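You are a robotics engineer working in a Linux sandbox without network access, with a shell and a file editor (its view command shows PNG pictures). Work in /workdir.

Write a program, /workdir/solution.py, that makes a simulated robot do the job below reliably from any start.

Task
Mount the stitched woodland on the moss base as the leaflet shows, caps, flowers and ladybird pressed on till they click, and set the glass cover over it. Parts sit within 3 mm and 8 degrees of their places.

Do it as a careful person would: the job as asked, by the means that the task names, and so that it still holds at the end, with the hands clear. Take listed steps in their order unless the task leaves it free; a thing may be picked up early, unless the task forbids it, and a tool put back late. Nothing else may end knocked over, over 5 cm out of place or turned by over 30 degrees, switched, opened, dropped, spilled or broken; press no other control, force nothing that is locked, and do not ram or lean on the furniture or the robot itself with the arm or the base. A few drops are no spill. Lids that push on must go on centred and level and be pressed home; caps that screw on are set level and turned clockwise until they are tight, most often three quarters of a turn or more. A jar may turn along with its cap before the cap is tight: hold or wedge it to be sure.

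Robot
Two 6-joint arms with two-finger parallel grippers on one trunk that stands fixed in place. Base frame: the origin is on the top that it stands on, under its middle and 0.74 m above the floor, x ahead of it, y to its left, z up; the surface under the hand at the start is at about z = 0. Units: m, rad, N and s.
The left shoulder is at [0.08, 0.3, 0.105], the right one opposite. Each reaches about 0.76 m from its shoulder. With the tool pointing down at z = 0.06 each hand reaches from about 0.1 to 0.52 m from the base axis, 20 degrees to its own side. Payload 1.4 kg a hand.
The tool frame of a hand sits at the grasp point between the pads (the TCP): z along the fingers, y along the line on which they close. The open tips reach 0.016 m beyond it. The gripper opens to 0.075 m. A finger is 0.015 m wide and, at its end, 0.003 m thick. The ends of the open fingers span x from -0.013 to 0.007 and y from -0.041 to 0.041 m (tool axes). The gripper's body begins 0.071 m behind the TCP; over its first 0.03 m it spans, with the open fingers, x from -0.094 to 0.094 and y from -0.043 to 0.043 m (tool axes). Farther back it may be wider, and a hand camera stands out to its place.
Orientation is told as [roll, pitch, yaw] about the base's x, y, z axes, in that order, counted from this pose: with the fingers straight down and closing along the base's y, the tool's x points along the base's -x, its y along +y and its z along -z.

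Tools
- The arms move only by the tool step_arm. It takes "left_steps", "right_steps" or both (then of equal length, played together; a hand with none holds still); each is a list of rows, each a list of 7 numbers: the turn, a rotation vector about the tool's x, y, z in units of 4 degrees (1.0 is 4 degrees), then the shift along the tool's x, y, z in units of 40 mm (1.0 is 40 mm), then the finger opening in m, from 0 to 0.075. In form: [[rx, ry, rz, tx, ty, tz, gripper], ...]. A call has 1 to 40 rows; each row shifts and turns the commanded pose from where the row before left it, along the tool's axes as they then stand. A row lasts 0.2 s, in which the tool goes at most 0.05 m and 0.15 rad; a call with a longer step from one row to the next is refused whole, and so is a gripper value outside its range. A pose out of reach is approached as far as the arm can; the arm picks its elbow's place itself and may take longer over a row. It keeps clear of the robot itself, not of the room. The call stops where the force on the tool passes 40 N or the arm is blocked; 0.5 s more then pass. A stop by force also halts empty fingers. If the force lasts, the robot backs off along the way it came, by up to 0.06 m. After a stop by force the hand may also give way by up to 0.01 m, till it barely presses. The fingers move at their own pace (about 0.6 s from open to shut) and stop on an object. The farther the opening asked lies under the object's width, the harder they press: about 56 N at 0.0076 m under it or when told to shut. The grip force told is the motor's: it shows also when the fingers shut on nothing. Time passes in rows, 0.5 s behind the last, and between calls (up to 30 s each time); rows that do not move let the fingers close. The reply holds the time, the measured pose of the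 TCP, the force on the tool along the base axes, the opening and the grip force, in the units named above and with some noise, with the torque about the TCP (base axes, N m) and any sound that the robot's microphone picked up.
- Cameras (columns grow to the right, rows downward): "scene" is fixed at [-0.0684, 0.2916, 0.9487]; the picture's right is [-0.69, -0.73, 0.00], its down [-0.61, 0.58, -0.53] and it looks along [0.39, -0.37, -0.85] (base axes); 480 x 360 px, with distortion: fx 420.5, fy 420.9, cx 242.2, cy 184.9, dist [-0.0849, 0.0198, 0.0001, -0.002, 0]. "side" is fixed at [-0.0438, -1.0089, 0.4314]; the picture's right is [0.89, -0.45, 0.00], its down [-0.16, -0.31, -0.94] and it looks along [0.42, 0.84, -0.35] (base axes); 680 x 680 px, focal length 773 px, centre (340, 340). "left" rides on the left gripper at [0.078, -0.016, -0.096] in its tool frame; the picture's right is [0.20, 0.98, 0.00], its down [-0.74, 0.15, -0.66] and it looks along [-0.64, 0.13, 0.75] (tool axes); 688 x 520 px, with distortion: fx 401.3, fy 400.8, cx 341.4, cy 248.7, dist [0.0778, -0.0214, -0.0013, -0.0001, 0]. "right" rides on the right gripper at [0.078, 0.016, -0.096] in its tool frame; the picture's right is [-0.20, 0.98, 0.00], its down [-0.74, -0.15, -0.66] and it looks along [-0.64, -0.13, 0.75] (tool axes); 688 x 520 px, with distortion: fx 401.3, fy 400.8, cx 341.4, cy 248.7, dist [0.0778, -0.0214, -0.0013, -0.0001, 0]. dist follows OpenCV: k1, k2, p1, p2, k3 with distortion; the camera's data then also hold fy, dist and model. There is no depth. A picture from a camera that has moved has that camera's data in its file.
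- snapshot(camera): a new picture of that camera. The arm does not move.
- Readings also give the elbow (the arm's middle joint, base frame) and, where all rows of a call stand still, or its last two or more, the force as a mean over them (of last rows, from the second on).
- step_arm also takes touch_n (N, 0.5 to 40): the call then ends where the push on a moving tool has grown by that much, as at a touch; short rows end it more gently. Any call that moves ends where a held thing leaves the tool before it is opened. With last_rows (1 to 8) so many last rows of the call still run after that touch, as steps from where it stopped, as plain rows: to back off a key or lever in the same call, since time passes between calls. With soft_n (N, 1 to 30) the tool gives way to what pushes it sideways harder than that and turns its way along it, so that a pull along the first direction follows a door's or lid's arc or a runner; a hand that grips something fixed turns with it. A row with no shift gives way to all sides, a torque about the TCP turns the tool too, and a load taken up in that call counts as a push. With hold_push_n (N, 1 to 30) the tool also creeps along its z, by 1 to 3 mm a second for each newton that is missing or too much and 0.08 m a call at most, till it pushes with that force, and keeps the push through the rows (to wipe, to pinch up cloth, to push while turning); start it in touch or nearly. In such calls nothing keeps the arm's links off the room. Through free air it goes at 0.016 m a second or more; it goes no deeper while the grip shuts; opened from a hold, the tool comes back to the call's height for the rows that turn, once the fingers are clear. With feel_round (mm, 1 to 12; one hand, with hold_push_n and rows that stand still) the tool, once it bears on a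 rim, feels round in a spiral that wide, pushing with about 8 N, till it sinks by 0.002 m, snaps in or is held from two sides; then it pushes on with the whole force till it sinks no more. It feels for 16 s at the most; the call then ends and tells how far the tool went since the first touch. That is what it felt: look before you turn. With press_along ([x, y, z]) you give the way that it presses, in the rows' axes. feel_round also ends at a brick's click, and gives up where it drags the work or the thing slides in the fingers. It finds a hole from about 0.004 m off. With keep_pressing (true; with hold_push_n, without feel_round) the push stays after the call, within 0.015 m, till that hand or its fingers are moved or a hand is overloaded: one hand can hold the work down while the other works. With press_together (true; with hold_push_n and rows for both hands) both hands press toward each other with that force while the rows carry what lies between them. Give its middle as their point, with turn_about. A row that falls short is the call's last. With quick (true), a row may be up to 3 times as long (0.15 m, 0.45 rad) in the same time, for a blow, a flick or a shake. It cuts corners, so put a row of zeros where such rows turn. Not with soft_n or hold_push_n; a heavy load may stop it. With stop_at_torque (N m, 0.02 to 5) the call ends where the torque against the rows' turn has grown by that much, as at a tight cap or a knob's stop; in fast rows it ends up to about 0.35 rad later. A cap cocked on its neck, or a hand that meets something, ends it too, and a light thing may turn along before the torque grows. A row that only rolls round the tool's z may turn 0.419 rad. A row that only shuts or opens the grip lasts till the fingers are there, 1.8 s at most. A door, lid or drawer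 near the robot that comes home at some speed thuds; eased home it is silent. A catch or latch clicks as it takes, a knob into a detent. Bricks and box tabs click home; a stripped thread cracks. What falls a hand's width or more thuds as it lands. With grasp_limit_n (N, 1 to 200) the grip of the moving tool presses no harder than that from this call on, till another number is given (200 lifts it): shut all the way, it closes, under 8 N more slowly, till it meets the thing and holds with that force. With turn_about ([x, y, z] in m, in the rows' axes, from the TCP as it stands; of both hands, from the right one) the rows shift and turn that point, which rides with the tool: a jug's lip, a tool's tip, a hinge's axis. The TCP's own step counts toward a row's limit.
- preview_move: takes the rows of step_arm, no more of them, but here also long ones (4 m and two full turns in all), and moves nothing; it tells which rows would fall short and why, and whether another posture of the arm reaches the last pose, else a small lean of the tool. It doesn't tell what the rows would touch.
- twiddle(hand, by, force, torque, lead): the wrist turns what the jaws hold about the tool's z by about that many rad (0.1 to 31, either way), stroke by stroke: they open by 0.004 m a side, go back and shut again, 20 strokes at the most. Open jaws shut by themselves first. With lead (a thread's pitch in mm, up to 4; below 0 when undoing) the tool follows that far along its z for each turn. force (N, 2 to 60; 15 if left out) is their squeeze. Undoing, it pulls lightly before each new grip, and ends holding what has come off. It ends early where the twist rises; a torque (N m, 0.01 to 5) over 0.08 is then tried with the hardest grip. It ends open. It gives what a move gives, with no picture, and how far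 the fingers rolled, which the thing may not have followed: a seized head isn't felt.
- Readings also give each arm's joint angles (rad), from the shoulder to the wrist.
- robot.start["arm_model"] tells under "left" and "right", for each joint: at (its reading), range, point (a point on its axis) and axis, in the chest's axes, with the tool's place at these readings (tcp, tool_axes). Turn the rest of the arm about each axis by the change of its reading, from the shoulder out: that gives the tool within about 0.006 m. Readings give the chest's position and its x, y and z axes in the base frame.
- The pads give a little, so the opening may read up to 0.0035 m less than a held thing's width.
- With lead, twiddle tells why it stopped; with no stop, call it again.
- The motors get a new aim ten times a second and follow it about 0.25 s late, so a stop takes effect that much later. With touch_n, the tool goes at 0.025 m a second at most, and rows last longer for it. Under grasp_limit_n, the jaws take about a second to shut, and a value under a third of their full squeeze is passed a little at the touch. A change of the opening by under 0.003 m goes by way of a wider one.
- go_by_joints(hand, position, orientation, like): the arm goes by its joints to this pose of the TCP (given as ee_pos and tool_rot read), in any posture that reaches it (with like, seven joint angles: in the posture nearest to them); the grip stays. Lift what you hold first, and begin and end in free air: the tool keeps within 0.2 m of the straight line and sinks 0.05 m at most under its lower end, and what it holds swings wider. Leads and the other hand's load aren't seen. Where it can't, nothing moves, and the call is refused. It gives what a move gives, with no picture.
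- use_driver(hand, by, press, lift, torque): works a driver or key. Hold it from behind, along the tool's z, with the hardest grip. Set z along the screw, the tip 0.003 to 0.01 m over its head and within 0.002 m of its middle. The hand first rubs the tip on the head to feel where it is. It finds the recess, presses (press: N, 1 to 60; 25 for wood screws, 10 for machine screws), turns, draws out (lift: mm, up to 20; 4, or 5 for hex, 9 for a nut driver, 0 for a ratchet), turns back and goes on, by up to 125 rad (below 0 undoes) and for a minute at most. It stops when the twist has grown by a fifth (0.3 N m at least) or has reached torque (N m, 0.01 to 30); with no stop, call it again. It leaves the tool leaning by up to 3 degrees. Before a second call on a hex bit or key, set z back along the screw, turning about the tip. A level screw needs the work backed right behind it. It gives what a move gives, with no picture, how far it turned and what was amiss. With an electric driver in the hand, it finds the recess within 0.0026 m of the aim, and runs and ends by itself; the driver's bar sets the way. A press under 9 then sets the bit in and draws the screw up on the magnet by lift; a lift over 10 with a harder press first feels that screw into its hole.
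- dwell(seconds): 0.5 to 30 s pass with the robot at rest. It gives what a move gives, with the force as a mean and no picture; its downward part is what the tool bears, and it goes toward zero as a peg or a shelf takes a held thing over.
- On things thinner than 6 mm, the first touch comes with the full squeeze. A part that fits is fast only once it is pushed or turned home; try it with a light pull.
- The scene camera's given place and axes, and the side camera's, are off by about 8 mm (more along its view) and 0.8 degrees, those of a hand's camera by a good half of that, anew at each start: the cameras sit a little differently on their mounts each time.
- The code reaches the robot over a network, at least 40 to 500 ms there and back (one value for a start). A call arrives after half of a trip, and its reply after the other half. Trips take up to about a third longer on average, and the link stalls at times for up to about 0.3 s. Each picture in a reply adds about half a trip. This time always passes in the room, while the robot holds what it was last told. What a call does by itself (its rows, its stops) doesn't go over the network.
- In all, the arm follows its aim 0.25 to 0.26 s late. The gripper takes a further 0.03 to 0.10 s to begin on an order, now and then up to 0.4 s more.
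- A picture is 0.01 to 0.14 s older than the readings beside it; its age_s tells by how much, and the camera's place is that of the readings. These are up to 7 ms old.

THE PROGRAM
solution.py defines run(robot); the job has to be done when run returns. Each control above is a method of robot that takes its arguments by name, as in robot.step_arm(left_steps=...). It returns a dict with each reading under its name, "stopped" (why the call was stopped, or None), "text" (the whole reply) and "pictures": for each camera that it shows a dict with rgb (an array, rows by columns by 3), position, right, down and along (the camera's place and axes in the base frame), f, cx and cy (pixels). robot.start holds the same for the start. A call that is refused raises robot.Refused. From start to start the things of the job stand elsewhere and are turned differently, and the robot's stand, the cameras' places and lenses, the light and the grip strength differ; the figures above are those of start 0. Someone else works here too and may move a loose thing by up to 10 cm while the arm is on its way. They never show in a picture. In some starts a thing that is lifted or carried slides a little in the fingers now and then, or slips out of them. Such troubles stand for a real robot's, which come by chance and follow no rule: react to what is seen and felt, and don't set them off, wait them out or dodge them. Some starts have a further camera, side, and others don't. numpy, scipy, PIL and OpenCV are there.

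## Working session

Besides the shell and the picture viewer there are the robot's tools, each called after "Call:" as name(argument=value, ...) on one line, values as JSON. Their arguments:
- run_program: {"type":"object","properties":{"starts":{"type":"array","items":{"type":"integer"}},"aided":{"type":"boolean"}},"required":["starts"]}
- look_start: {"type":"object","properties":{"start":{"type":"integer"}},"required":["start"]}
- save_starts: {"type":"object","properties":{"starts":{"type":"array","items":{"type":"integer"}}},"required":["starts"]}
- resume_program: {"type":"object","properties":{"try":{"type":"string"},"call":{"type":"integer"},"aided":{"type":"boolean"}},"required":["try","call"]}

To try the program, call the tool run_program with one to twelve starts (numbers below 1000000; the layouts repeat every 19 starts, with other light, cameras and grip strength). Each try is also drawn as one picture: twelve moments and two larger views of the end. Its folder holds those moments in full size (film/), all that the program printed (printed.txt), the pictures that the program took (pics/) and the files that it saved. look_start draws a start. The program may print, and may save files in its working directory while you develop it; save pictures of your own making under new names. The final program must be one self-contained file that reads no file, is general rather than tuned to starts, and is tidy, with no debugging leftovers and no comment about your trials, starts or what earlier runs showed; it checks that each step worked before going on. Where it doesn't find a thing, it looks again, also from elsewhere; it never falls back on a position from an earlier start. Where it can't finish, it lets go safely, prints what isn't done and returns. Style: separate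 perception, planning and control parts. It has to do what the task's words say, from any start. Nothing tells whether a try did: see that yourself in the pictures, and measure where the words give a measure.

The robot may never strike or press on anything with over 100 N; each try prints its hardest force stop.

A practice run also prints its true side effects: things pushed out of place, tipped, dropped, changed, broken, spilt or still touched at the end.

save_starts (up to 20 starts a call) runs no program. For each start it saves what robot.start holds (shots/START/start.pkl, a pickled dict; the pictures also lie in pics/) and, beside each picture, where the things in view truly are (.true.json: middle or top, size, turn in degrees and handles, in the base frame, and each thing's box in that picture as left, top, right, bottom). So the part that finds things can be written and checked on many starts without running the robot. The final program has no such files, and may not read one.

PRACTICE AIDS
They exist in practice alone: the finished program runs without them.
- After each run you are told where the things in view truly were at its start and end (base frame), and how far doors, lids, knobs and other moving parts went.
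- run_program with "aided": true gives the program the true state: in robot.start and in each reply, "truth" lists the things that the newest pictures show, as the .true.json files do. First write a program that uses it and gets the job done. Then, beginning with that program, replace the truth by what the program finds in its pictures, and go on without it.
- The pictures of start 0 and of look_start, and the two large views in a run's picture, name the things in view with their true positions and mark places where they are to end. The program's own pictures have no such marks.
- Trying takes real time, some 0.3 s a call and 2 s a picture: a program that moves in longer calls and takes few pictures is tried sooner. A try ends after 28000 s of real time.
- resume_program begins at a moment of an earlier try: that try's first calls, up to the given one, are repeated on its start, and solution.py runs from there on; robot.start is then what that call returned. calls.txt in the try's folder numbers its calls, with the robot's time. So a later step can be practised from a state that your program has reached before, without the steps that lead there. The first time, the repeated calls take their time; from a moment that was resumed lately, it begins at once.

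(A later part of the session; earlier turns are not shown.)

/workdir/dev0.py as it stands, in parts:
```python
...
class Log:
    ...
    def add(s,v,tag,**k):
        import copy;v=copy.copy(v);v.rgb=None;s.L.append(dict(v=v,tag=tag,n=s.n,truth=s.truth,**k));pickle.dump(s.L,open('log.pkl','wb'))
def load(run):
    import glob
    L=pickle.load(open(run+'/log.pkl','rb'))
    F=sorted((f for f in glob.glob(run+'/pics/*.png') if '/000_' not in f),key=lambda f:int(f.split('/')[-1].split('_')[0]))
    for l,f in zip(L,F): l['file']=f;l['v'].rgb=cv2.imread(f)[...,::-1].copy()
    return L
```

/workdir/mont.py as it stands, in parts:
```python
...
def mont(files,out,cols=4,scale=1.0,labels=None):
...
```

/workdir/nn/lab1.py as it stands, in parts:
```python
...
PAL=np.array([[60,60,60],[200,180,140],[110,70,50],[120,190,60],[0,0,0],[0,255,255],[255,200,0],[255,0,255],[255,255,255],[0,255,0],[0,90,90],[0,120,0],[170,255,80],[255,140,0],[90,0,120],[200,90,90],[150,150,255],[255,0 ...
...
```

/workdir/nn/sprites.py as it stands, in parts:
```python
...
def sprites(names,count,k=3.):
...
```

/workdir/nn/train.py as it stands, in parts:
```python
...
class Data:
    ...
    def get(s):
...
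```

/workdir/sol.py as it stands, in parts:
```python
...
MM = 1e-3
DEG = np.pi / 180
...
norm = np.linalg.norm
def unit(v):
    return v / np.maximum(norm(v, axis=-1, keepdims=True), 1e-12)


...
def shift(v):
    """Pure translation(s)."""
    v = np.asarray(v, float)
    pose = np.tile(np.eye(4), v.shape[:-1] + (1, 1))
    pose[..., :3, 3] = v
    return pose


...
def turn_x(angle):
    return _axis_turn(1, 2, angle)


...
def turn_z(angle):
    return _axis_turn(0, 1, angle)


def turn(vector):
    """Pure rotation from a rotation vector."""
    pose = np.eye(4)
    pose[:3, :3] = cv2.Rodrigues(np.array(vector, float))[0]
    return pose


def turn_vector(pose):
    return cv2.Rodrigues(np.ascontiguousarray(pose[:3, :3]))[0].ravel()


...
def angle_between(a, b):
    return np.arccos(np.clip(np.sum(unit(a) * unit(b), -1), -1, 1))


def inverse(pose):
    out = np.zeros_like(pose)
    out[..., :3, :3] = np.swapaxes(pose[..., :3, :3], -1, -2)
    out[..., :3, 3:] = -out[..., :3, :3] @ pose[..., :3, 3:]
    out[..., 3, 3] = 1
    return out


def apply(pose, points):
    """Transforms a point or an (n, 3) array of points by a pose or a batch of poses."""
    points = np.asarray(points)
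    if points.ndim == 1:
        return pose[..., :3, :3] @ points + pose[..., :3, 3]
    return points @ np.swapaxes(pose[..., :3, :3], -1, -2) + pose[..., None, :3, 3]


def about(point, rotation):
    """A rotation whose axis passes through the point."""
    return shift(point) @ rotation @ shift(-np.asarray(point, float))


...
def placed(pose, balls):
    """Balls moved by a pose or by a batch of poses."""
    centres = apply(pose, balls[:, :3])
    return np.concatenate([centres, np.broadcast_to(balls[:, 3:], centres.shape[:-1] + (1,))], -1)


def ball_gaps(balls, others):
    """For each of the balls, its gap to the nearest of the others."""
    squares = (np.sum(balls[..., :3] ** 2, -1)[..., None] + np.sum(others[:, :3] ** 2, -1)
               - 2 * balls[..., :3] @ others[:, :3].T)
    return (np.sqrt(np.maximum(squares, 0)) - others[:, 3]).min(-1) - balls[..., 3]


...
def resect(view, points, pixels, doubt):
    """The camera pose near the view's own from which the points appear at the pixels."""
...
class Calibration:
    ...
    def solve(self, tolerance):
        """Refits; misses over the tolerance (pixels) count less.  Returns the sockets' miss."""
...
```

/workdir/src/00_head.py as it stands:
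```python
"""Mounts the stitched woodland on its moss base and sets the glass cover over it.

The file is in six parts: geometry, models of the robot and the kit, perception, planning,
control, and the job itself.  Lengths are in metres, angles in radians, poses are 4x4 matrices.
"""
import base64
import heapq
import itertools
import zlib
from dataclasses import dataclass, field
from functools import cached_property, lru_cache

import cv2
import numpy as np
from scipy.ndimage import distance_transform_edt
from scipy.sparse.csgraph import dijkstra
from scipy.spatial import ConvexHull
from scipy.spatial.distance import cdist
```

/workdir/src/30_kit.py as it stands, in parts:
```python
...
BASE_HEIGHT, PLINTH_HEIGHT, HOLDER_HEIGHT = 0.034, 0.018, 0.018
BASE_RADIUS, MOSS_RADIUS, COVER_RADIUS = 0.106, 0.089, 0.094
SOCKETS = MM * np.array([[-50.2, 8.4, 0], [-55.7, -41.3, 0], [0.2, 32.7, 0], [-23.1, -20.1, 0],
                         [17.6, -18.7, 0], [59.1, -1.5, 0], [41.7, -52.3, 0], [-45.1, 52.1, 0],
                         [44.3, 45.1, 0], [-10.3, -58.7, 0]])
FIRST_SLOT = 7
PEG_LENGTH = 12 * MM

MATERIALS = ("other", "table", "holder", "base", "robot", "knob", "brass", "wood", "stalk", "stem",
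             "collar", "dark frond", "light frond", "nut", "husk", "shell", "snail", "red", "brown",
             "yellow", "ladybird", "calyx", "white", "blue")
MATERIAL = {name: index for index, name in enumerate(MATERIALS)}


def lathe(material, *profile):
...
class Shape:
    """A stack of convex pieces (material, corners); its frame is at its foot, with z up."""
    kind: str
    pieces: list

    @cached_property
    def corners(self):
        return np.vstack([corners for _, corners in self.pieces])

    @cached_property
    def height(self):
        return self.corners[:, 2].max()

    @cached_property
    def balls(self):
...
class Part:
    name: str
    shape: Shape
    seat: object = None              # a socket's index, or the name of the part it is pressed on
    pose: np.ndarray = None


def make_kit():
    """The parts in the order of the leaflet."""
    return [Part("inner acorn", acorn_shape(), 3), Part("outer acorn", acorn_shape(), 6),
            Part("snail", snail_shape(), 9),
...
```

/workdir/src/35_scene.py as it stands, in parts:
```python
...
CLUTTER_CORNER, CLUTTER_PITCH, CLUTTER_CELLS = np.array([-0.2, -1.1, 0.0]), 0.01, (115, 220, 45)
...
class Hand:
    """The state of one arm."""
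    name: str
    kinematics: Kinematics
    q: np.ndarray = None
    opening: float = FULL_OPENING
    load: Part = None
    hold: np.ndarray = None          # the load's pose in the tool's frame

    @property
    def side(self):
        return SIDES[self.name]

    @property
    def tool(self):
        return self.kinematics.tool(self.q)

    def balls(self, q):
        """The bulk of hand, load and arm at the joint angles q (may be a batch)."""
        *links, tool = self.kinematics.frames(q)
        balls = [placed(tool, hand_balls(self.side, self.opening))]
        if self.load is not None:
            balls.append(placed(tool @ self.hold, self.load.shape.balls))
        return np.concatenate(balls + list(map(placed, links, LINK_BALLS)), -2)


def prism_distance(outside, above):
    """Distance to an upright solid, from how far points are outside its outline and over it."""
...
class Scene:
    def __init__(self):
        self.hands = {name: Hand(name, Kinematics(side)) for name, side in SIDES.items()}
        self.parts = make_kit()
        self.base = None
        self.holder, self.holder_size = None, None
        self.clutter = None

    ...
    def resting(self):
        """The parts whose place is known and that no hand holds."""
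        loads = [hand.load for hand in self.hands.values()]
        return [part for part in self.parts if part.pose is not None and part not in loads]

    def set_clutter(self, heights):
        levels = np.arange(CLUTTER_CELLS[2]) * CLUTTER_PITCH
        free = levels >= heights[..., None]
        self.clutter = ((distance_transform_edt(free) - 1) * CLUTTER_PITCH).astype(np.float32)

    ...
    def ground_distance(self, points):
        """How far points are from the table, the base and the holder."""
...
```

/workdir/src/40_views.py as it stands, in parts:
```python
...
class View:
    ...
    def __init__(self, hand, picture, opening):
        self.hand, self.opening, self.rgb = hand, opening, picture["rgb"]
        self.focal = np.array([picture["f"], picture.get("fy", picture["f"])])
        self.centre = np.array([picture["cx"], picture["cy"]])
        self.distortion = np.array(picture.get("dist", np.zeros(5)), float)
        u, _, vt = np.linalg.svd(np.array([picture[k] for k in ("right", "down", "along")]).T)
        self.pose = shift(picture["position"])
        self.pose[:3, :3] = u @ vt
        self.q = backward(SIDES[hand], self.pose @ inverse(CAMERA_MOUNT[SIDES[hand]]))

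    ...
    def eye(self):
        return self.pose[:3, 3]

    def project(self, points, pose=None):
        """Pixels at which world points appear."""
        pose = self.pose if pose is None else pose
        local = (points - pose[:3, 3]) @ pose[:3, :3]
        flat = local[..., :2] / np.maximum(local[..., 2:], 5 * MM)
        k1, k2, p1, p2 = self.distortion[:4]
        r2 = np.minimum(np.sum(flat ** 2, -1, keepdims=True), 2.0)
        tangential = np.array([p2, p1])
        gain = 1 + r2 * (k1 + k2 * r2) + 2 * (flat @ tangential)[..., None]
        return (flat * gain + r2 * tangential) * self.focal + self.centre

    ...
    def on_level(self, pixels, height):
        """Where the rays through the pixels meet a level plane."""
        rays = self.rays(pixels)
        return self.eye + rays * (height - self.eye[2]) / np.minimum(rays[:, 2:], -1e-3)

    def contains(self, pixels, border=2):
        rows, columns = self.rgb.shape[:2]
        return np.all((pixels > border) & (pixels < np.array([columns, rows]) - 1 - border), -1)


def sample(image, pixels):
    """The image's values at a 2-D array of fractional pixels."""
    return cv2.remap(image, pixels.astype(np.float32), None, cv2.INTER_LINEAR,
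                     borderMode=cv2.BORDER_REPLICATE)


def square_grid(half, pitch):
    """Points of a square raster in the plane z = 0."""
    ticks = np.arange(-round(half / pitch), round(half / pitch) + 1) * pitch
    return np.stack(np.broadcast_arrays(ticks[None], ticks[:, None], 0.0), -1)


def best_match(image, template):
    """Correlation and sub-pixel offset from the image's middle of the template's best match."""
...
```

View /workdir/v/a.png

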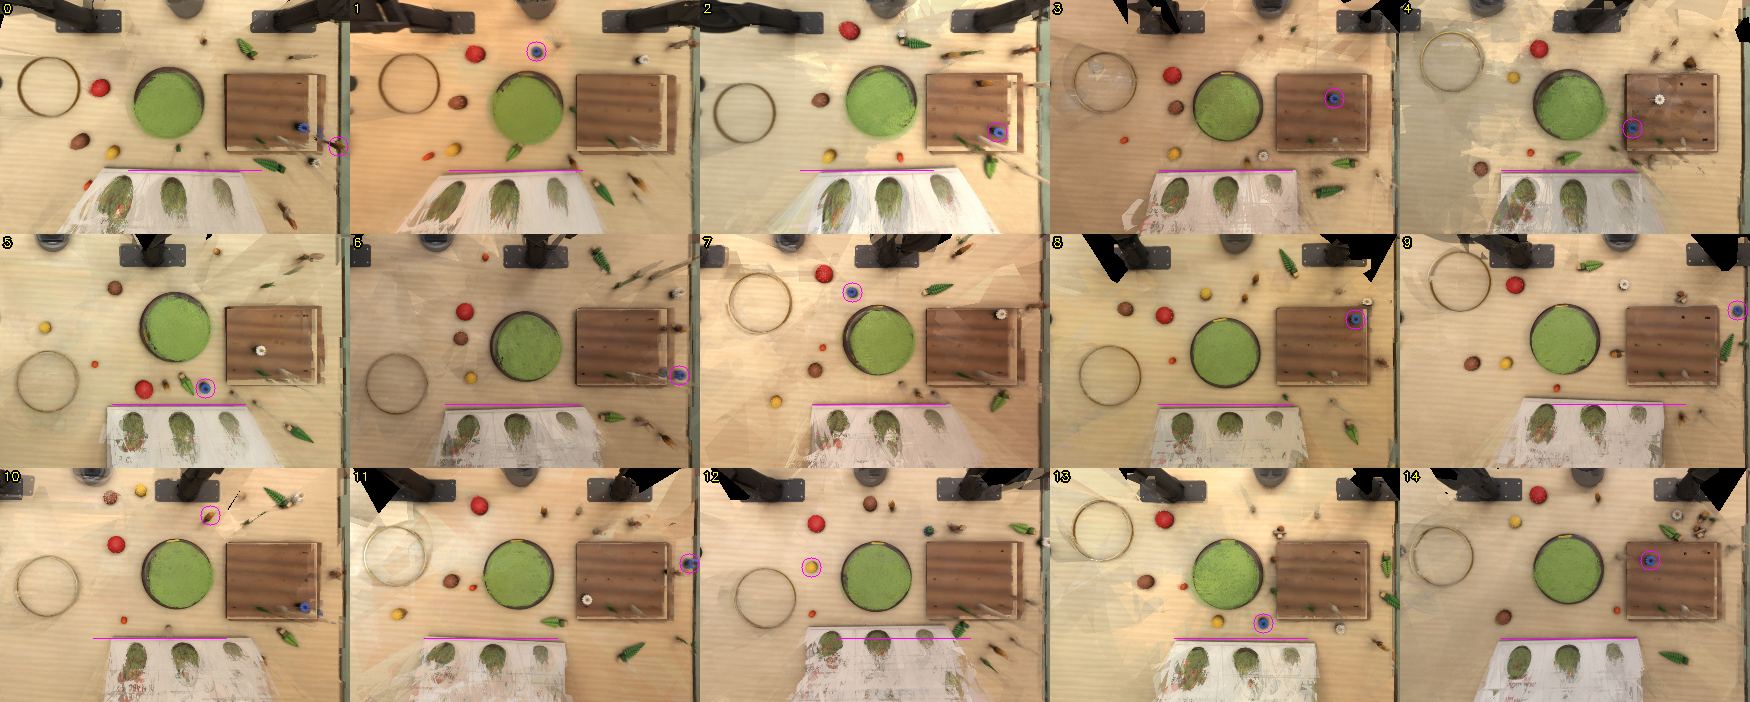

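View /workdir/v/c.png

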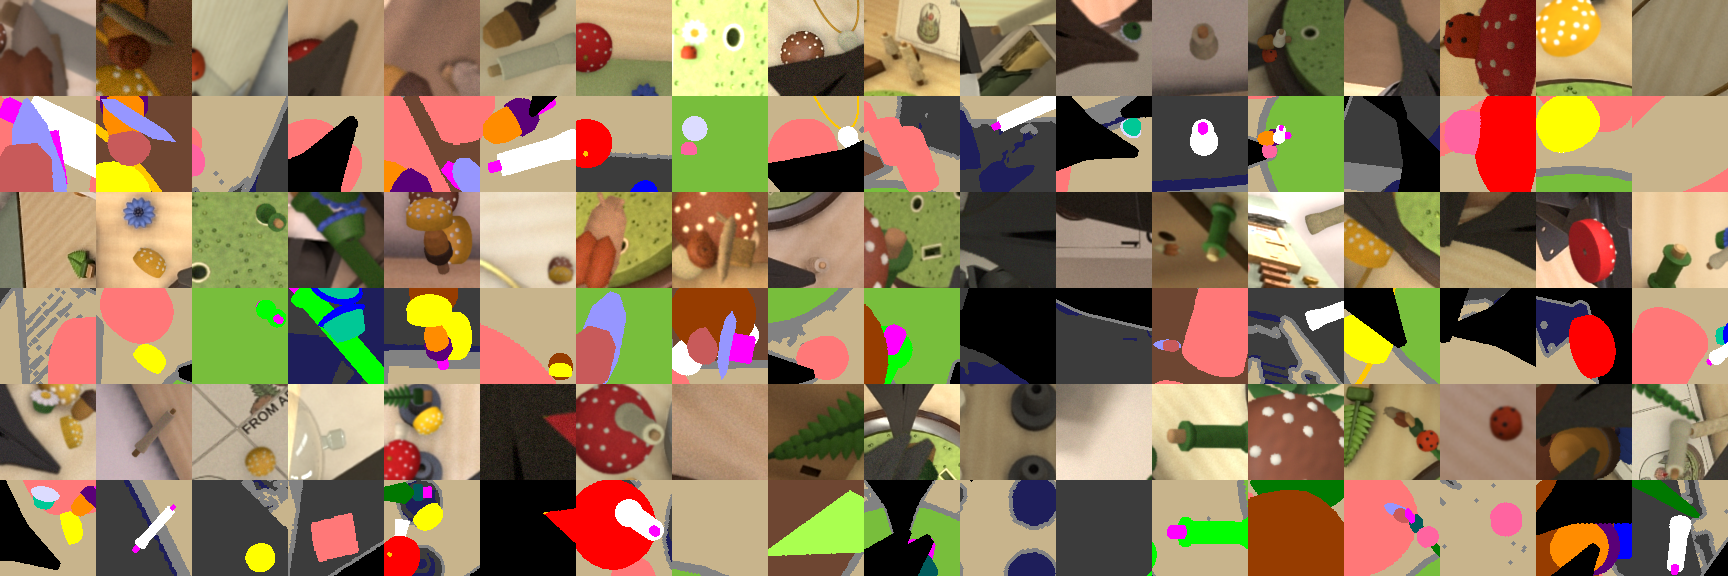

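```bash
cd /workdir
cat > nn/pack.py <<'E'
import sys,pickle,zlib,base64,numpy as np
W=pickle.load(open(sys.argv[1],'rb'));b=b''
for w in W:
    s=np.maximum(abs(w[:-1]).max(0)/127,w[:-1].std(0)/(9 if w.size>4000 else 25)).astype('<f2');b+=s.tobytes()+w[-1].astype('<f2').tobytes()+np.clip(np.rint(w[:-1]/s),-127,127).astype(np.int8).tobytes()
t=base64.b85encode(zlib.compress(b,9)).decode()
open('/workdir/src/99_weights.py','w').write('# The layers of the segmenter, in the form that segmenter_layers reads.\nSEGMENTER_WEIGHTS = """\n'+'\n'.join(t[i:i+100] for i in range(0,len(t),100))+'\n"""\n');print(len(t))
E
cat > src/38_segmenter.py <<'E'
# =============================================================================================
# Perception: a small convolutional network that tells the material at each place of a picture
# =============================================================================================

SEGMENTER_SHAPES = ((9, 12, 24), (1, 96, 32), (9, 32, 32), (1, 128, 48), (9, 48, 48), (1, 192, 40),
                    (9, 40, 40), (1, 40, 48), (9, 48, 32), (9, 32, 24), (9, 24, 32), (1, 32, 24))


@lru_cache
def segmenter_layers():
    """Weights (taps, inputs, outputs) and biases of each layer."""
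    stream = io.BytesIO(zlib.decompress(base64.b85decode("".join(SEGMENTER_WEIGHTS.split()))))
    layers = []
    for shape in SEGMENTER_SHAPES:
        scale, bias = np.frombuffer(stream.read(4 * shape[2]), "<f2").astype("f4").reshape(2, -1)
        weights = np.frombuffer(stream.read(np.prod(shape)), np.int8).reshape(shape)
        layers.append((weights * scale, bias))
    return layers


def convolve(index, image):
    weights, bias = segmenter_layers()[index]
    if len(weights) == 1:
        return image @ weights[0] + bias
    windows = sliding_window_view(np.pad(image, ((1, 1), (1, 1), (0, 0))), (3, 3, image.shape[2]))
    result = np.empty(image.shape[:2] + bias.shape, np.float32)
    for row, out in zip(windows, result):
        np.add(row.reshape(len(row), -1) @ weights.reshape(-1, len(bias)), bias, out=out)
    return result


def segment(rgb):
    """The two likeliest materials of each 2x2 block of pixels, and their shares (of 255)."""
    def layer(index, image):
        image = convolve(index, image)
        return np.maximum(image, 0, out=image)

    def halve(image):
        rows, columns = image.shape[0] // 2, image.shape[1] // 2
        return image.reshape(rows, 2, columns, -1).swapaxes(1, 2).reshape(rows, columns, -1)

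    def double(image):
        return image.repeat(2, 1).repeat(2, 0)

    height, width = rgb.shape[:2]
    padded = np.pad(rgb, ((0, -height % 16), (0, -width % 16), (0, 0)), "edge").astype(np.float32)
    opponents = np.float32([[0.6, 3, 0], [0.6, -3, 3], [0.6, 0, -3]])
    a = layer(0, halve((np.log(padded + 16) - 4.8) @ opponents))
    b = layer(1, halve(a))
    b += layer(2, b)
    c = layer(3, halve(b))
    c += layer(4, c)
    d = layer(5, halve(c))
    c += double(layer(7, d + layer(6, d)))
    b += double(layer(8, c))
    a += double(layer(9, b))
    odds = convolve(11, layer(10, a))[:height // 2, :width // 2]
    labels = [odds.argmax(-1, keepdims=True)]
    odds -= np.take_along_axis(odds, labels[0], -1)
    total = np.exp(np.maximum(odds, -30, out=odds), out=odds) @ np.ones((len(MATERIALS), 1), "f4")
    np.put_along_axis(odds, labels[0], 0, -1)
    labels.append(odds.argmax(-1, keepdims=True))
    shares = [255 / total, 255 / total * np.take_along_axis(odds, labels[1], -1)]
    return np.array(labels, np.uint8)[..., 0], np.rint(shares).astype(np.uint8)[..., 0]


E
sed -i 's/^import heapq/import io/; s/^from scipy.ndimage import distance_transform_edt/from numpy.lib.stride_tricks import sliding_window_view\n&/' src/00_head.py
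python3 - <<'E'
s=open('/workdir/src/40_views.py').read()
s=s.replace('''        self.focal = ''','''        self.size = np.array(self.rgb.shape[1::-1])
        self.focal = ''',1)
s=s.replace('''        rows, columns = self.rgb.shape[:2]
        return np.all((pixels > border) & (pixels < np.array([columns, rows]) - 1 - border), -1)
''','''        inside = (pixels > border) & (pixels < self.size - 1 - border)
        return inside[..., 0] & inside[..., 1]

    @cached_property
    def segments(self):
        return segment(self.rgb)

    @property
    def labels(self):
        return self.segments[0][0]

    def material_at(self, pixels):
        """The likeliest material at the pixels; beyond the picture, as if the robot hid it."""
        cells = np.clip(pixels + 0.5, 0, self.size - 1).astype(int) // 2
        return np.where(self.contains(pixels), self.labels[cells[..., 1], cells[..., 0]], ROBOT)

    def share(self, materials, pixels):
        """How much of the picture at each pixel is of the material given for it."""
        labels, shares = (maps.reshape(2, -1) for maps in self.segments)
        fine, cell = np.modf(np.clip((pixels - 0.5) / 2, 0, self.size / 2 - 1.001))
        columns, total = self.size[0] // 2, 0
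        corner = (cell[..., 1] * columns + cell[..., 0]).astype(int)
        for i, j in itertools.product((0, 1), (0, 1)):
            at = corner + i + j * columns
            weight = abs(1 - i - fine[..., 0]) * abs(1 - j - fine[..., 1])
            total = total + weight * (shares[:, at] * (labels[:, at] == materials)).max(0)
        return total / 255

    @cached_property
    def blobs(self):
        """For each material of the parts, the middles of its patches, in pixels."""
        found = {}
        for material in range(ROBOT + 1, len(MATERIALS)):
            mask = (self.labels == material).astype(np.uint8)
            _, _, stats, middles = cv2.connectedComponentsWithStats(mask)
            found[material] = 2 * middles[1:][stats[1:, cv2.CC_STAT_AREA] >= 10] + 0.5
        return found
''')
s=s.replace('''        flat = local[..., :2] / np.maximum(local[..., 2:], 5 * MM)
''','''        flat = np.where(local[..., 2:] > MM, local[..., :2] / np.maximum(local[..., 2:], MM), 9.0)
''')
open('/workdir/src/40_views.py','w').write(s)
s=open('/workdir/src/30_kit.py').read()
s=s.replace('''enumerate(MATERIALS)}
''','''enumerate(MATERIALS)}
OTHER, TABLE, HOLDER, BASE, ROBOT = range(5)
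''')
s=s.replace('''PEG_LENGTH =''','''HOLDER_SIZE = np.array([0.226, 0.270])
PEG_LENGTH =''')
s=s.replace('''    @cached_property
    def balls(self):''','''    @property
    def middle(self):
        return Z * self.height / 2

    @property
    def is_round(self):
        return self.kind not in ("fern", "snail")

    @cached_property
    def rests(self):
        """The ways in which the shape can rest on level ground, the upright one first."""
        tilts = {"fern": [0, 93], "snail": [0, 90, -90], "acorn": [0, 92], "stalk": [0, 93],
                 "stem": [0, 90], "cover": [0], "flower": [0, 66, 170]}.get(self.kind, [0, 90, 180])
        turns = turn_x(np.array(tilts) * DEG)
        return shift(-Z * apply(turns, self.corners)[..., 2:].min(1)) @ turns

    @cached_property
    def balls(self):''')
s=s.replace('''    pose: np.ndarray = None
''','''    pose: np.ndarray = None

    @property
    def middle(self):
        return apply(self.pose, self.shape.middle)
''')
open('/workdir/src/30_kit.py','w').write(s)
E
cat > src/50_parts.py <<'E'
# =============================================================================================
# Perception: the poses of the parts
# =============================================================================================

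# How well a pose is known beforehand: shifts (mm) and turns (degrees) about x, y and z.
ON_GROUND = np.array([30, 30, 3, 8, 8, 60])
RING_THICKNESS = 3 * MM


def ring_outline(view, pose):
    """The two edges of the cover's brass ring, in the form of outline()."""
    spokes = turn_z(np.arange(60) * np.pi / 30)[:, :3, 0]
    ring = spokes * COVER_RADIUS + Z * RING_THICKNESS / 2
    across = unit(np.cross(np.cross(Z, spokes), ring - apply(inverse(pose), view.eye)))
    points = np.vstack([ring + side * across * RING_THICKNESS / 2 for side in (1, -1)])
    pixels = view.project(apply(pose, points))
    return (points, pixels, unit(pixels - np.roll(pixels, len(ring), 0)),
            np.full(len(points), MATERIAL["brass"]))


def outline(view, shape, pose):
    """Points on the visible edges of a shape's pieces, their pixels, normals and materials."""
    eye_height = apply(inverse(pose), view.eye)[2]
    pieces = []
    for material, corners in shape.pieces:
        pixels = view.project(apply(pose, corners))
        if material == OTHER or not view.contains(pixels, -400).all():
            continue
        hull = cv2.convexHull(pixels.astype(np.float32), returnPoints=False)[:, 0]
        sides = pixels[np.roll(hull, -1)] - pixels[hull]
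        normals = unit(sides[:, ::-1] * [1, -1])
        run = np.r_[0, np.cumsum(norm(sides, axis=1))]
        places = np.interp(np.arange(1, run[-1], 2 + run[-1] / 80), run, np.arange(len(run)))
        side, along = places.astype(int), places[:, None] % 1
        points = corners[hull[side]] * (1 - along) + corners[np.roll(hull, -1)[side]] * along
        depth = max(corners[:, 2].min() - eye_height, eye_height - corners[:, 2].max())
        pieces.append((material, depth, points, normals[side],
                       normals, np.sum(normals * pixels[hull], 1)))
    edges = [ring_outline(view, pose) if shape.kind == "cover" else
             (np.zeros((0, 3)), np.zeros((0, 2)), np.zeros((0, 2)), np.zeros(0, int))]
    for material, depth, points, normals, own, _ in pieces:
        pixels = view.project(apply(pose, points))
        shown = np.ones(len(points), bool)
        for other, other_depth, _, _, walls, offsets in pieces:
            if walls is not own and (other == material or other_depth < depth):
                shown &= ((pixels + normals) @ walls.T - offsets).max(1) > 0.5
                shown &= (pixels @ walls.T - offsets).max(1) > (0 if other == material else 1.5)
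        edges.append((points[shown], pixels[shown], normals[shown], np.full(shown.sum(), material)))
    return [np.concatenate(column) for column in zip(*edges)]


def find_edges(view, shape, pose, reach):
    """How far out the picture has its edge at each point of the outline; NaN for no edge.

    Points at which something else may hide the shape are left out.
    """
    points, pixels, normals, materials = outline(view, shape, pose)
    steps = np.linspace(-reach, reach, 17)
    share = view.share(materials[:, None], pixels[:, None] + normals[:, None] * steps[:, None])
    inner, outer = share[:, :-1], share[:, 1:]
    places = steps[:-1] + (inner - 0.5) / np.maximum(inner - outer, 1e-3) * reach / 8
    places = np.where((inner >= 0.5) & (outer < 0.5), places, np.inf)
    misses = np.take_along_axis(places, abs(places).argmin(1)[:, None], 1)[:, 0]
    found = np.isfinite(misses)
    beyond = view.material_at(pixels + normals * np.where(found, misses + 2.5, -1)[:, None])
    free = (beyond < ROBOT) | np.isin(beyond, materials)
    return points[free], normals[free], np.where(found, misses, np.nan)[free]


def fit_pose(shape, views, guess, doubt, axes=np.eye(3), reaches=(8, 4, 2, 2)):
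    """The pose near the guess at which the shape's outline lies on the edges in the views.

    doubt is the spread of the guess along the axes, and reaches are how far (mm) edges are
    sought in each round.  Each view may be a little off as a whole, and its edges a little wide.
    """
    pose = guess
    for reach in reaches:
        middle = apply(pose, shape.middle)
        so_far = np.r_[(middle - apply(guess, shape.middle)) @ axes / MM,
                       turn_vector(pose @ inverse(guess)) @ axes / DEG, np.zeros(3 * len(views))]
        stiffness = np.r_[doubt, np.tile([0.7, 0.7, 0.25], len(views))] ** -2.0
        slopes, misses, scales = [], [], []
        for k, view in enumerate(views):
            pixels = max(reach * MM * view.focal[0] / norm(middle - view.eye), 3)
            points, normals, miss = find_edges(view, shape, pose, pixels)
            found = ~np.isnan(miss)
            points, normals = apply(pose, points[found]), normals[found]
            moved = view.project(points[:, None] + np.eye(4, 3) * MM)
            gradient = np.einsum("nij,nj->ni", moved[:, :3] - moved[:, 3:], normals)
            slope = np.zeros((len(points), len(stiffness)))
            slope[:, :3] = gradient @ axes
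            slope[:, 3:6] = np.cross(points - middle, gradient) @ axes * DEG / MM
            slope[:, 6 + 3 * k:9 + 3 * k] = np.c_[normals, np.ones(len(points))]
            slopes.append(slope)
            misses.append(miss[found])
            scales.append(np.full(len(points), pixels / 7))
        slope, miss, scale = map(np.concatenate, (slopes, misses, scales))
        move = np.zeros(len(stiffness))
        for leniency in (3, 1.5, 1, 1):
            weighted = slope.T / (1 + ((miss - slope @ move) / (leniency * scale)) ** 2)
            move = np.linalg.solve(weighted @ slope + np.diag(stiffness),
                                   weighted @ miss - stiffness * so_far)
        pose = shift(axes @ move[:3] * MM) @ about(middle, turn(axes @ move[3:6] * DEG)) @ pose
    return pose


def agreement(shape, views, pose):
    """The share of the shape's outline that lies on edges in the views, from 0 to 1."""
    misses = np.concatenate([[], *(find_edges(view, shape, pose, 4)[2] for view in views)])
    return np.nansum(1 - (misses / 4) ** 2) / (len(misses) + 5)


def clearest_views(views, shape, pose, count):
    """The views that show a place best, from directions that differ."""
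    probes = apply(pose, shape.balls[:, :3])
    if shape.kind == "cover":
        probes = apply(pose, shape.corners[:24])
    lines = np.array([view.eye for view in views]) - probes.mean(0)
    worth = np.array([np.mean(view.material_at(view.project(probes)) != ROBOT) ** 2
                      for view in views]) / norm(lines, axis=1)
    chosen = []
    while len(chosen) < count and worth.max() > 0.05:
        best = worth.argmax()
        chosen.append(views[best])
        worth *= np.minimum(0.4 + angle_between(lines, lines[best]), 1)
        worth[best] = 0
    return chosen


def guess_poses(scene, shape, views, count):
    """Rough resting poses of a shape that put its pieces on patches of their materials."""
    material, corners = max(shape.pieces, key=lambda piece: np.ptp(piece[1], axis=0).prod())
    guesses = []
    for k, rest in enumerate(shape.rests):
        turned = turn_z(np.arange(1 if k == 0 and shape.is_round else 24) * np.pi / 12) @ rest
        centres = apply(turned, corners.mean(0))
        for level in (0, HOLDER_HEIGHT, BASE_HEIGHT):
            sunk = k == 0 and level > 0 and shape.pieces[0][0] == MATERIAL["wood"]
            height = level - sunk * PEG_LENGTH + centres[0, 2]
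            spots = np.vstack([view.on_level(view.blobs[material], height) for view in views])
            _, first = np.unique(np.rint(spots / (4 * MM)), axis=0, return_index=True)
            spots = spots[first]
            spots = spots[scene.ground_distance(spots * [1, 1, 0] + Z * level) < 0.02]
            guesses.append((shift(spots[:, None] - centres) @ turned).reshape(-1, 4, 4))
    guesses = np.concatenate(guesses)
    probes = [(m, c.mean(0) + 0.33 * np.ptp(c, axis=0) * way)
              for m, c in shape.pieces for way in (X, -X, Z, -Z)]
    materials, points = (np.array(column) for column in zip(*probes))
    points = apply(guesses, points)
    own = np.isin(np.arange(len(MATERIALS)), materials)
    hits, looks = np.zeros(len(guesses)), np.full(len(guesses), len(probes) / 2)
    for view in views:
        near = view.contains(view.project(points[:, 0]), -60)
        seen = view.material_at(view.project(points[near]))
        hits[near] += own[seen].sum(1) + (seen == materials).sum(1)
        looks[near] += (own[seen] | (seen < ROBOT)).sum(1)
    score, best = hits / looks, []
    while len(best) < count and len(score) and score.max() > 0.6:
        k = score.argmax()
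        best.append(guesses[k])
        score[norm(points - points[k], axis=-1)[:, 2::4].max(1) < 0.3 * shape.height] = 0
    if shape.kind == "snail":
        best += [pose @ shift(-5 * MM * X) @ turn_z(np.pi) for pose in best[:2]]
    return best


def guess_cover(views):
    """The place on the table at which most brass lies on a circle of the cover's size."""
    pitch = 4 * MM
    votes = np.zeros((300, 600), np.float32)
    corner = np.array([-0.2, -1.2, 0])
    for view in views:
        pixels = 2 * np.argwhere(view.labels == MATERIAL["brass"])[:, ::-1] + 0.5
        cells = np.rint((view.on_level(pixels, RING_THICKNESS / 2) - corner) / pitch)[:, :2]
        cells = cells[np.all((cells >= 0) & (cells < votes.shape), 1)].astype(int)
        votes[cells[:, 0], cells[:, 1]] += 1
    ring = np.exp(-((norm(square_grid(0.11, pitch), axis=-1) - COVER_RADIUS) / pitch) ** 2)
    score = cv2.filter2D(np.sqrt(votes), -1, ring, borderType=cv2.BORDER_CONSTANT)
    return shift(corner + pitch * np.r_[np.unravel_index(score.argmax(), score.shape), 0])


def find_parts(scene, parts, views):
    """Gives those of the parts a pose that the views show resting somewhere."""
    candidates = []
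    for part in parts:
        shape = part.shape
        cover = shape.kind == "cover"
        for guess in [guess_cover(views)] if cover else guess_poses(scene, shape, views, 6):
            some = clearest_views(views, shape, guess, 6)
            if len(some) >= 2:
                pose = fit_pose(shape, some, guess, ON_GROUND)
                candidates.append((agreement(shape, some, pose), part, pose))
    for score, part, pose in sorted(candidates, key=lambda candidate: -candidate[0]):
        if part.pose is None and score > 0.5 and not scene.is_taken(part.shape, pose):
            part.pose, part.score = pose, score


E
cat > src/52_surroundings.py <<'E'
# =============================================================================================
# Perception: the base, the holder and what else stands about
# =============================================================================================

def material_votes(views, points, material):
    """For each point, in how many views it lies on the material, and in how many on other ground."""
    hits, misses = np.zeros((2,) + points.shape[:-1], np.float32)
    for view in views:
        seen = view.material_at(view.project(points))
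        hits += seen == material
        misses += (seen < ROBOT) & (seen != material)
    return hits, misses


def guess_place(views, material, height, radius):
    """The rough middle of the large thing that is of the material; None if it does not show."""
    pitch = 8 * MM
    grid = square_grid(0.9, pitch)[:, 100:200] + Z * height
    hits, misses = material_votes(views, grid, material)
    disc = (norm(square_grid(radius, pitch), axis=-1) <= radius).astype(np.float32)
    score = cv2.filter2D((hits - misses) / (hits + misses + 0.5), -1, disc / disc.sum())
    return grid.reshape(-1, 3)[score.argmax()] if score.max() > 0.25 else None


def find_holder(views):
    """The pose of the board in which the tall parts stand; None if there is none."""
    near = guess_place(views, HOLDER, HOLDER_HEIGHT, 0.13)
    if near is None:
        return None
    grid = square_grid(0.22, 2 * MM) + near
    inside = np.ones(grid.shape[:2], bool)
    for points in (grid, grid * [1, 1, 0]):
        hits, misses = material_votes(views, points, HOLDER)
        inside &= hits > 4 * misses
    inside = cv2.morphologyEx(inside.astype(np.uint8), cv2.MORPH_OPEN, np.ones((5, 5)))
    _, labels, stats, _ = cv2.connectedComponentsWithStats(inside)
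    if len(stats) < 2:
        return None
    points = grid[labels == 1 + stats[1:, cv2.CC_STAT_AREA].argmax()][:, :2]
    middle, size, angle = cv2.minAreaRect((points / MM).astype(np.float32))
    return shift(np.r_[middle, 0] * MM) @ turn_z((angle + 90 * (size[0] > size[1])) * DEG)


def map_clutter(views):
    """Heights up to which each cell of the table may be taken by things that are not of the kit.

    A point is free if the cameras have seen the table or the kit through it.
    """
    cells = CLUTTER_CORNER + CLUTTER_PITCH * np.moveaxis(np.indices(CLUTTER_CELLS[:2] + (1,)), 0, -1)
    cells = cells[:, :, 0]
    heights = np.zeros(CLUTTER_CELLS[:2])
    x, y = cells[..., 0], cells[..., 1]
    taken = (x > 0) & ((x > 0.115) | (abs(y) > 0.42))
    levels = np.r_[0.01:0.06:0.01, 0.06:0.31:0.02]
    for level, above in zip(levels, levels[1:]):
        points = cells[taken] + Z * level
        through, blocked = np.zeros((2, len(points)))
        for view in views:
            seen = view.material_at(view.project(points))
            downward = view.eye[2] - level > 0.25 * norm(points - view.eye, axis=1)
            through += (seen != OTHER) & (seen != ROBOT) & downward
            blocked += seen == OTHER
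        taken[taken] = through < 1 + (blocked > 3)
        heights[taken] = above
    return heights


MOSS_PITCH = 0.5 * MM


def moss_picture(view, pose, base, half):
    """The moss as seen from straight above, and where it is in plain view."""
    pixels = view.project(apply(base, square_grid(half, MOSS_PITCH)), pose)
    grey = np.log(sample(view.rgb[..., 1], pixels).astype(np.float32) + 16)
    return grey - cv2.blur(grey, (15, 15)), view.material_at(pixels) == BASE


def learn_moss(calibration):
    """A picture of the empty moss in the base's frame, from the steepest views of it."""
    base, pictures = calibration.base, []
    for view, seen, pixels in sorted(calibration.sockets,
                                     key=lambda s: -unit(s[0].eye - base[:3, 3])[2])[:12]:
        pose = resect(view, apply(base, SOCKETS[seen]), pixels, 1.0)
        pictures.append(moss_picture(view, pose, base, MOSS_RADIUS))
    grey, shown = (np.array(column, np.float32) for column in zip(*pictures))
    return (grey * shown).sum(0) / np.maximum(shown.sum(0), 1)


def match_moss(view, base, moss):
    """The camera's pose according to the moss's pattern, given the base's; None without a match."""
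    pose, half = view.pose, 16
    for search in (10, 3):
        grey, shown = moss_picture(view, pose, base, MOSS_RADIUS + search * MOSS_PITCH)
        points, moves = [], []
        for i, j in itertools.product(range(half + 2, len(moss) - half, 24), repeat=2):
            point = np.array([j - len(moss) // 2, i - len(moss) // 2, 0]) * MOSS_PITCH
            window = np.s_[i - half:i + half + 2 * search + 1, j - half:j + half + 2 * search + 1]
            if norm(point) < MOSS_RADIUS - 0.011 and shown[window].mean() > 0.95:
                score, move = best_match(grey[window],
                                         moss[i - half:i + half + 1, j - half:j + half + 1])
                if score > 0.55:
                    points.append(point)
                    moves.append(np.r_[move, 0] * MOSS_PITCH)
        if len(points) < 10:
            return None
        pixels = view.project(apply(base, np.add(points, moves)), pose)
        points = apply(base, np.array(points))
        pose = resect(view, points, pixels, 2.0)
    return pose if np.sum(norm(view.project(points, pose) - pixels, axis=1) < 1) >= 10 else None


def refind_base(view, near, moss):
    """The rough pose of a base whose middle is near the point, at any heading; None if unseen."""
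    grey, shown = moss_picture(view, view.pose, shift(near), MOSS_RADIUS + 0.025)
    grey = cv2.pyrDown(grey * cv2.erode(shown.astype(np.float32), np.ones((15, 15))))
    disc = norm(square_grid(MOSS_RADIUS, MOSS_PITCH), axis=-1) < MOSS_RADIUS - 5 * MM
    template, matches = cv2.pyrDown(moss * disc), []
    for angle in np.arange(0, 360, 1.5):
        rotation = cv2.getRotationMatrix2D((len(template) // 2,) * 2, -angle, 1)
        score, move = best_match(grey, cv2.warpAffine(template, rotation, template.shape))
        matches.append((score, shift(near + np.r_[move, 0] * 2 * MOSS_PITCH) @ turn_z(angle * DEG)))
    score, pose = max(matches, key=lambda match: match[0])
    return pose if score > 0.2 else None


E
python3 - <<'E'
s=open('/workdir/src/35_scene.py').read()
s=s.replace("self.holder, self.holder_size = None, None","self.holder = None").replace("self.holder_size","HOLDER_SIZE")
s=s.replace('''    def set_clutter''','''    def is_taken(self, shape, pose):
        """Whether a shape at the pose would lie deep in a part whose place is known."""
        balls = placed(pose, shape.balls)
        return any(ball_gaps(balls, placed(part.pose, part.shape.balls)).min()
                   < (-0.03 if "cover" in (shape.kind, part.shape.kind) else -8 * MM)
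                   for part in self.resting())

    def set_clutter''')
open('/workdir/src/35_scene.py','w').write(s)
E
cat tmp/train1.log | tail -3; python3 nn/pack.py nn/w1.pkl; python3 build.py; cat > t8.py <<'E'
from dev0 import *
sys.path.insert(0,'nn');from lab1 import PAL
from mont import mont
I=[]
for f in sys.argv[1:]:
    im=cv2.imread(f);t=time.process_time();l,s=segment(im[...,::-1]);t=time.process_time()-t;I+=[im,PAL[l[0]].repeat(2,0).repeat(2,1)[...,::-1]]
print(t);mont(I,'v/a.png',4,.62)
E
python3 t8.py runs/005_start4/pics/{112_left,071_left,163_right}.png runs/011_start1/pics/137_right.png
```

```text
500 69 0.702
750 107 0.624
1000 151 0.6147
87044
0.11968696000000001
```

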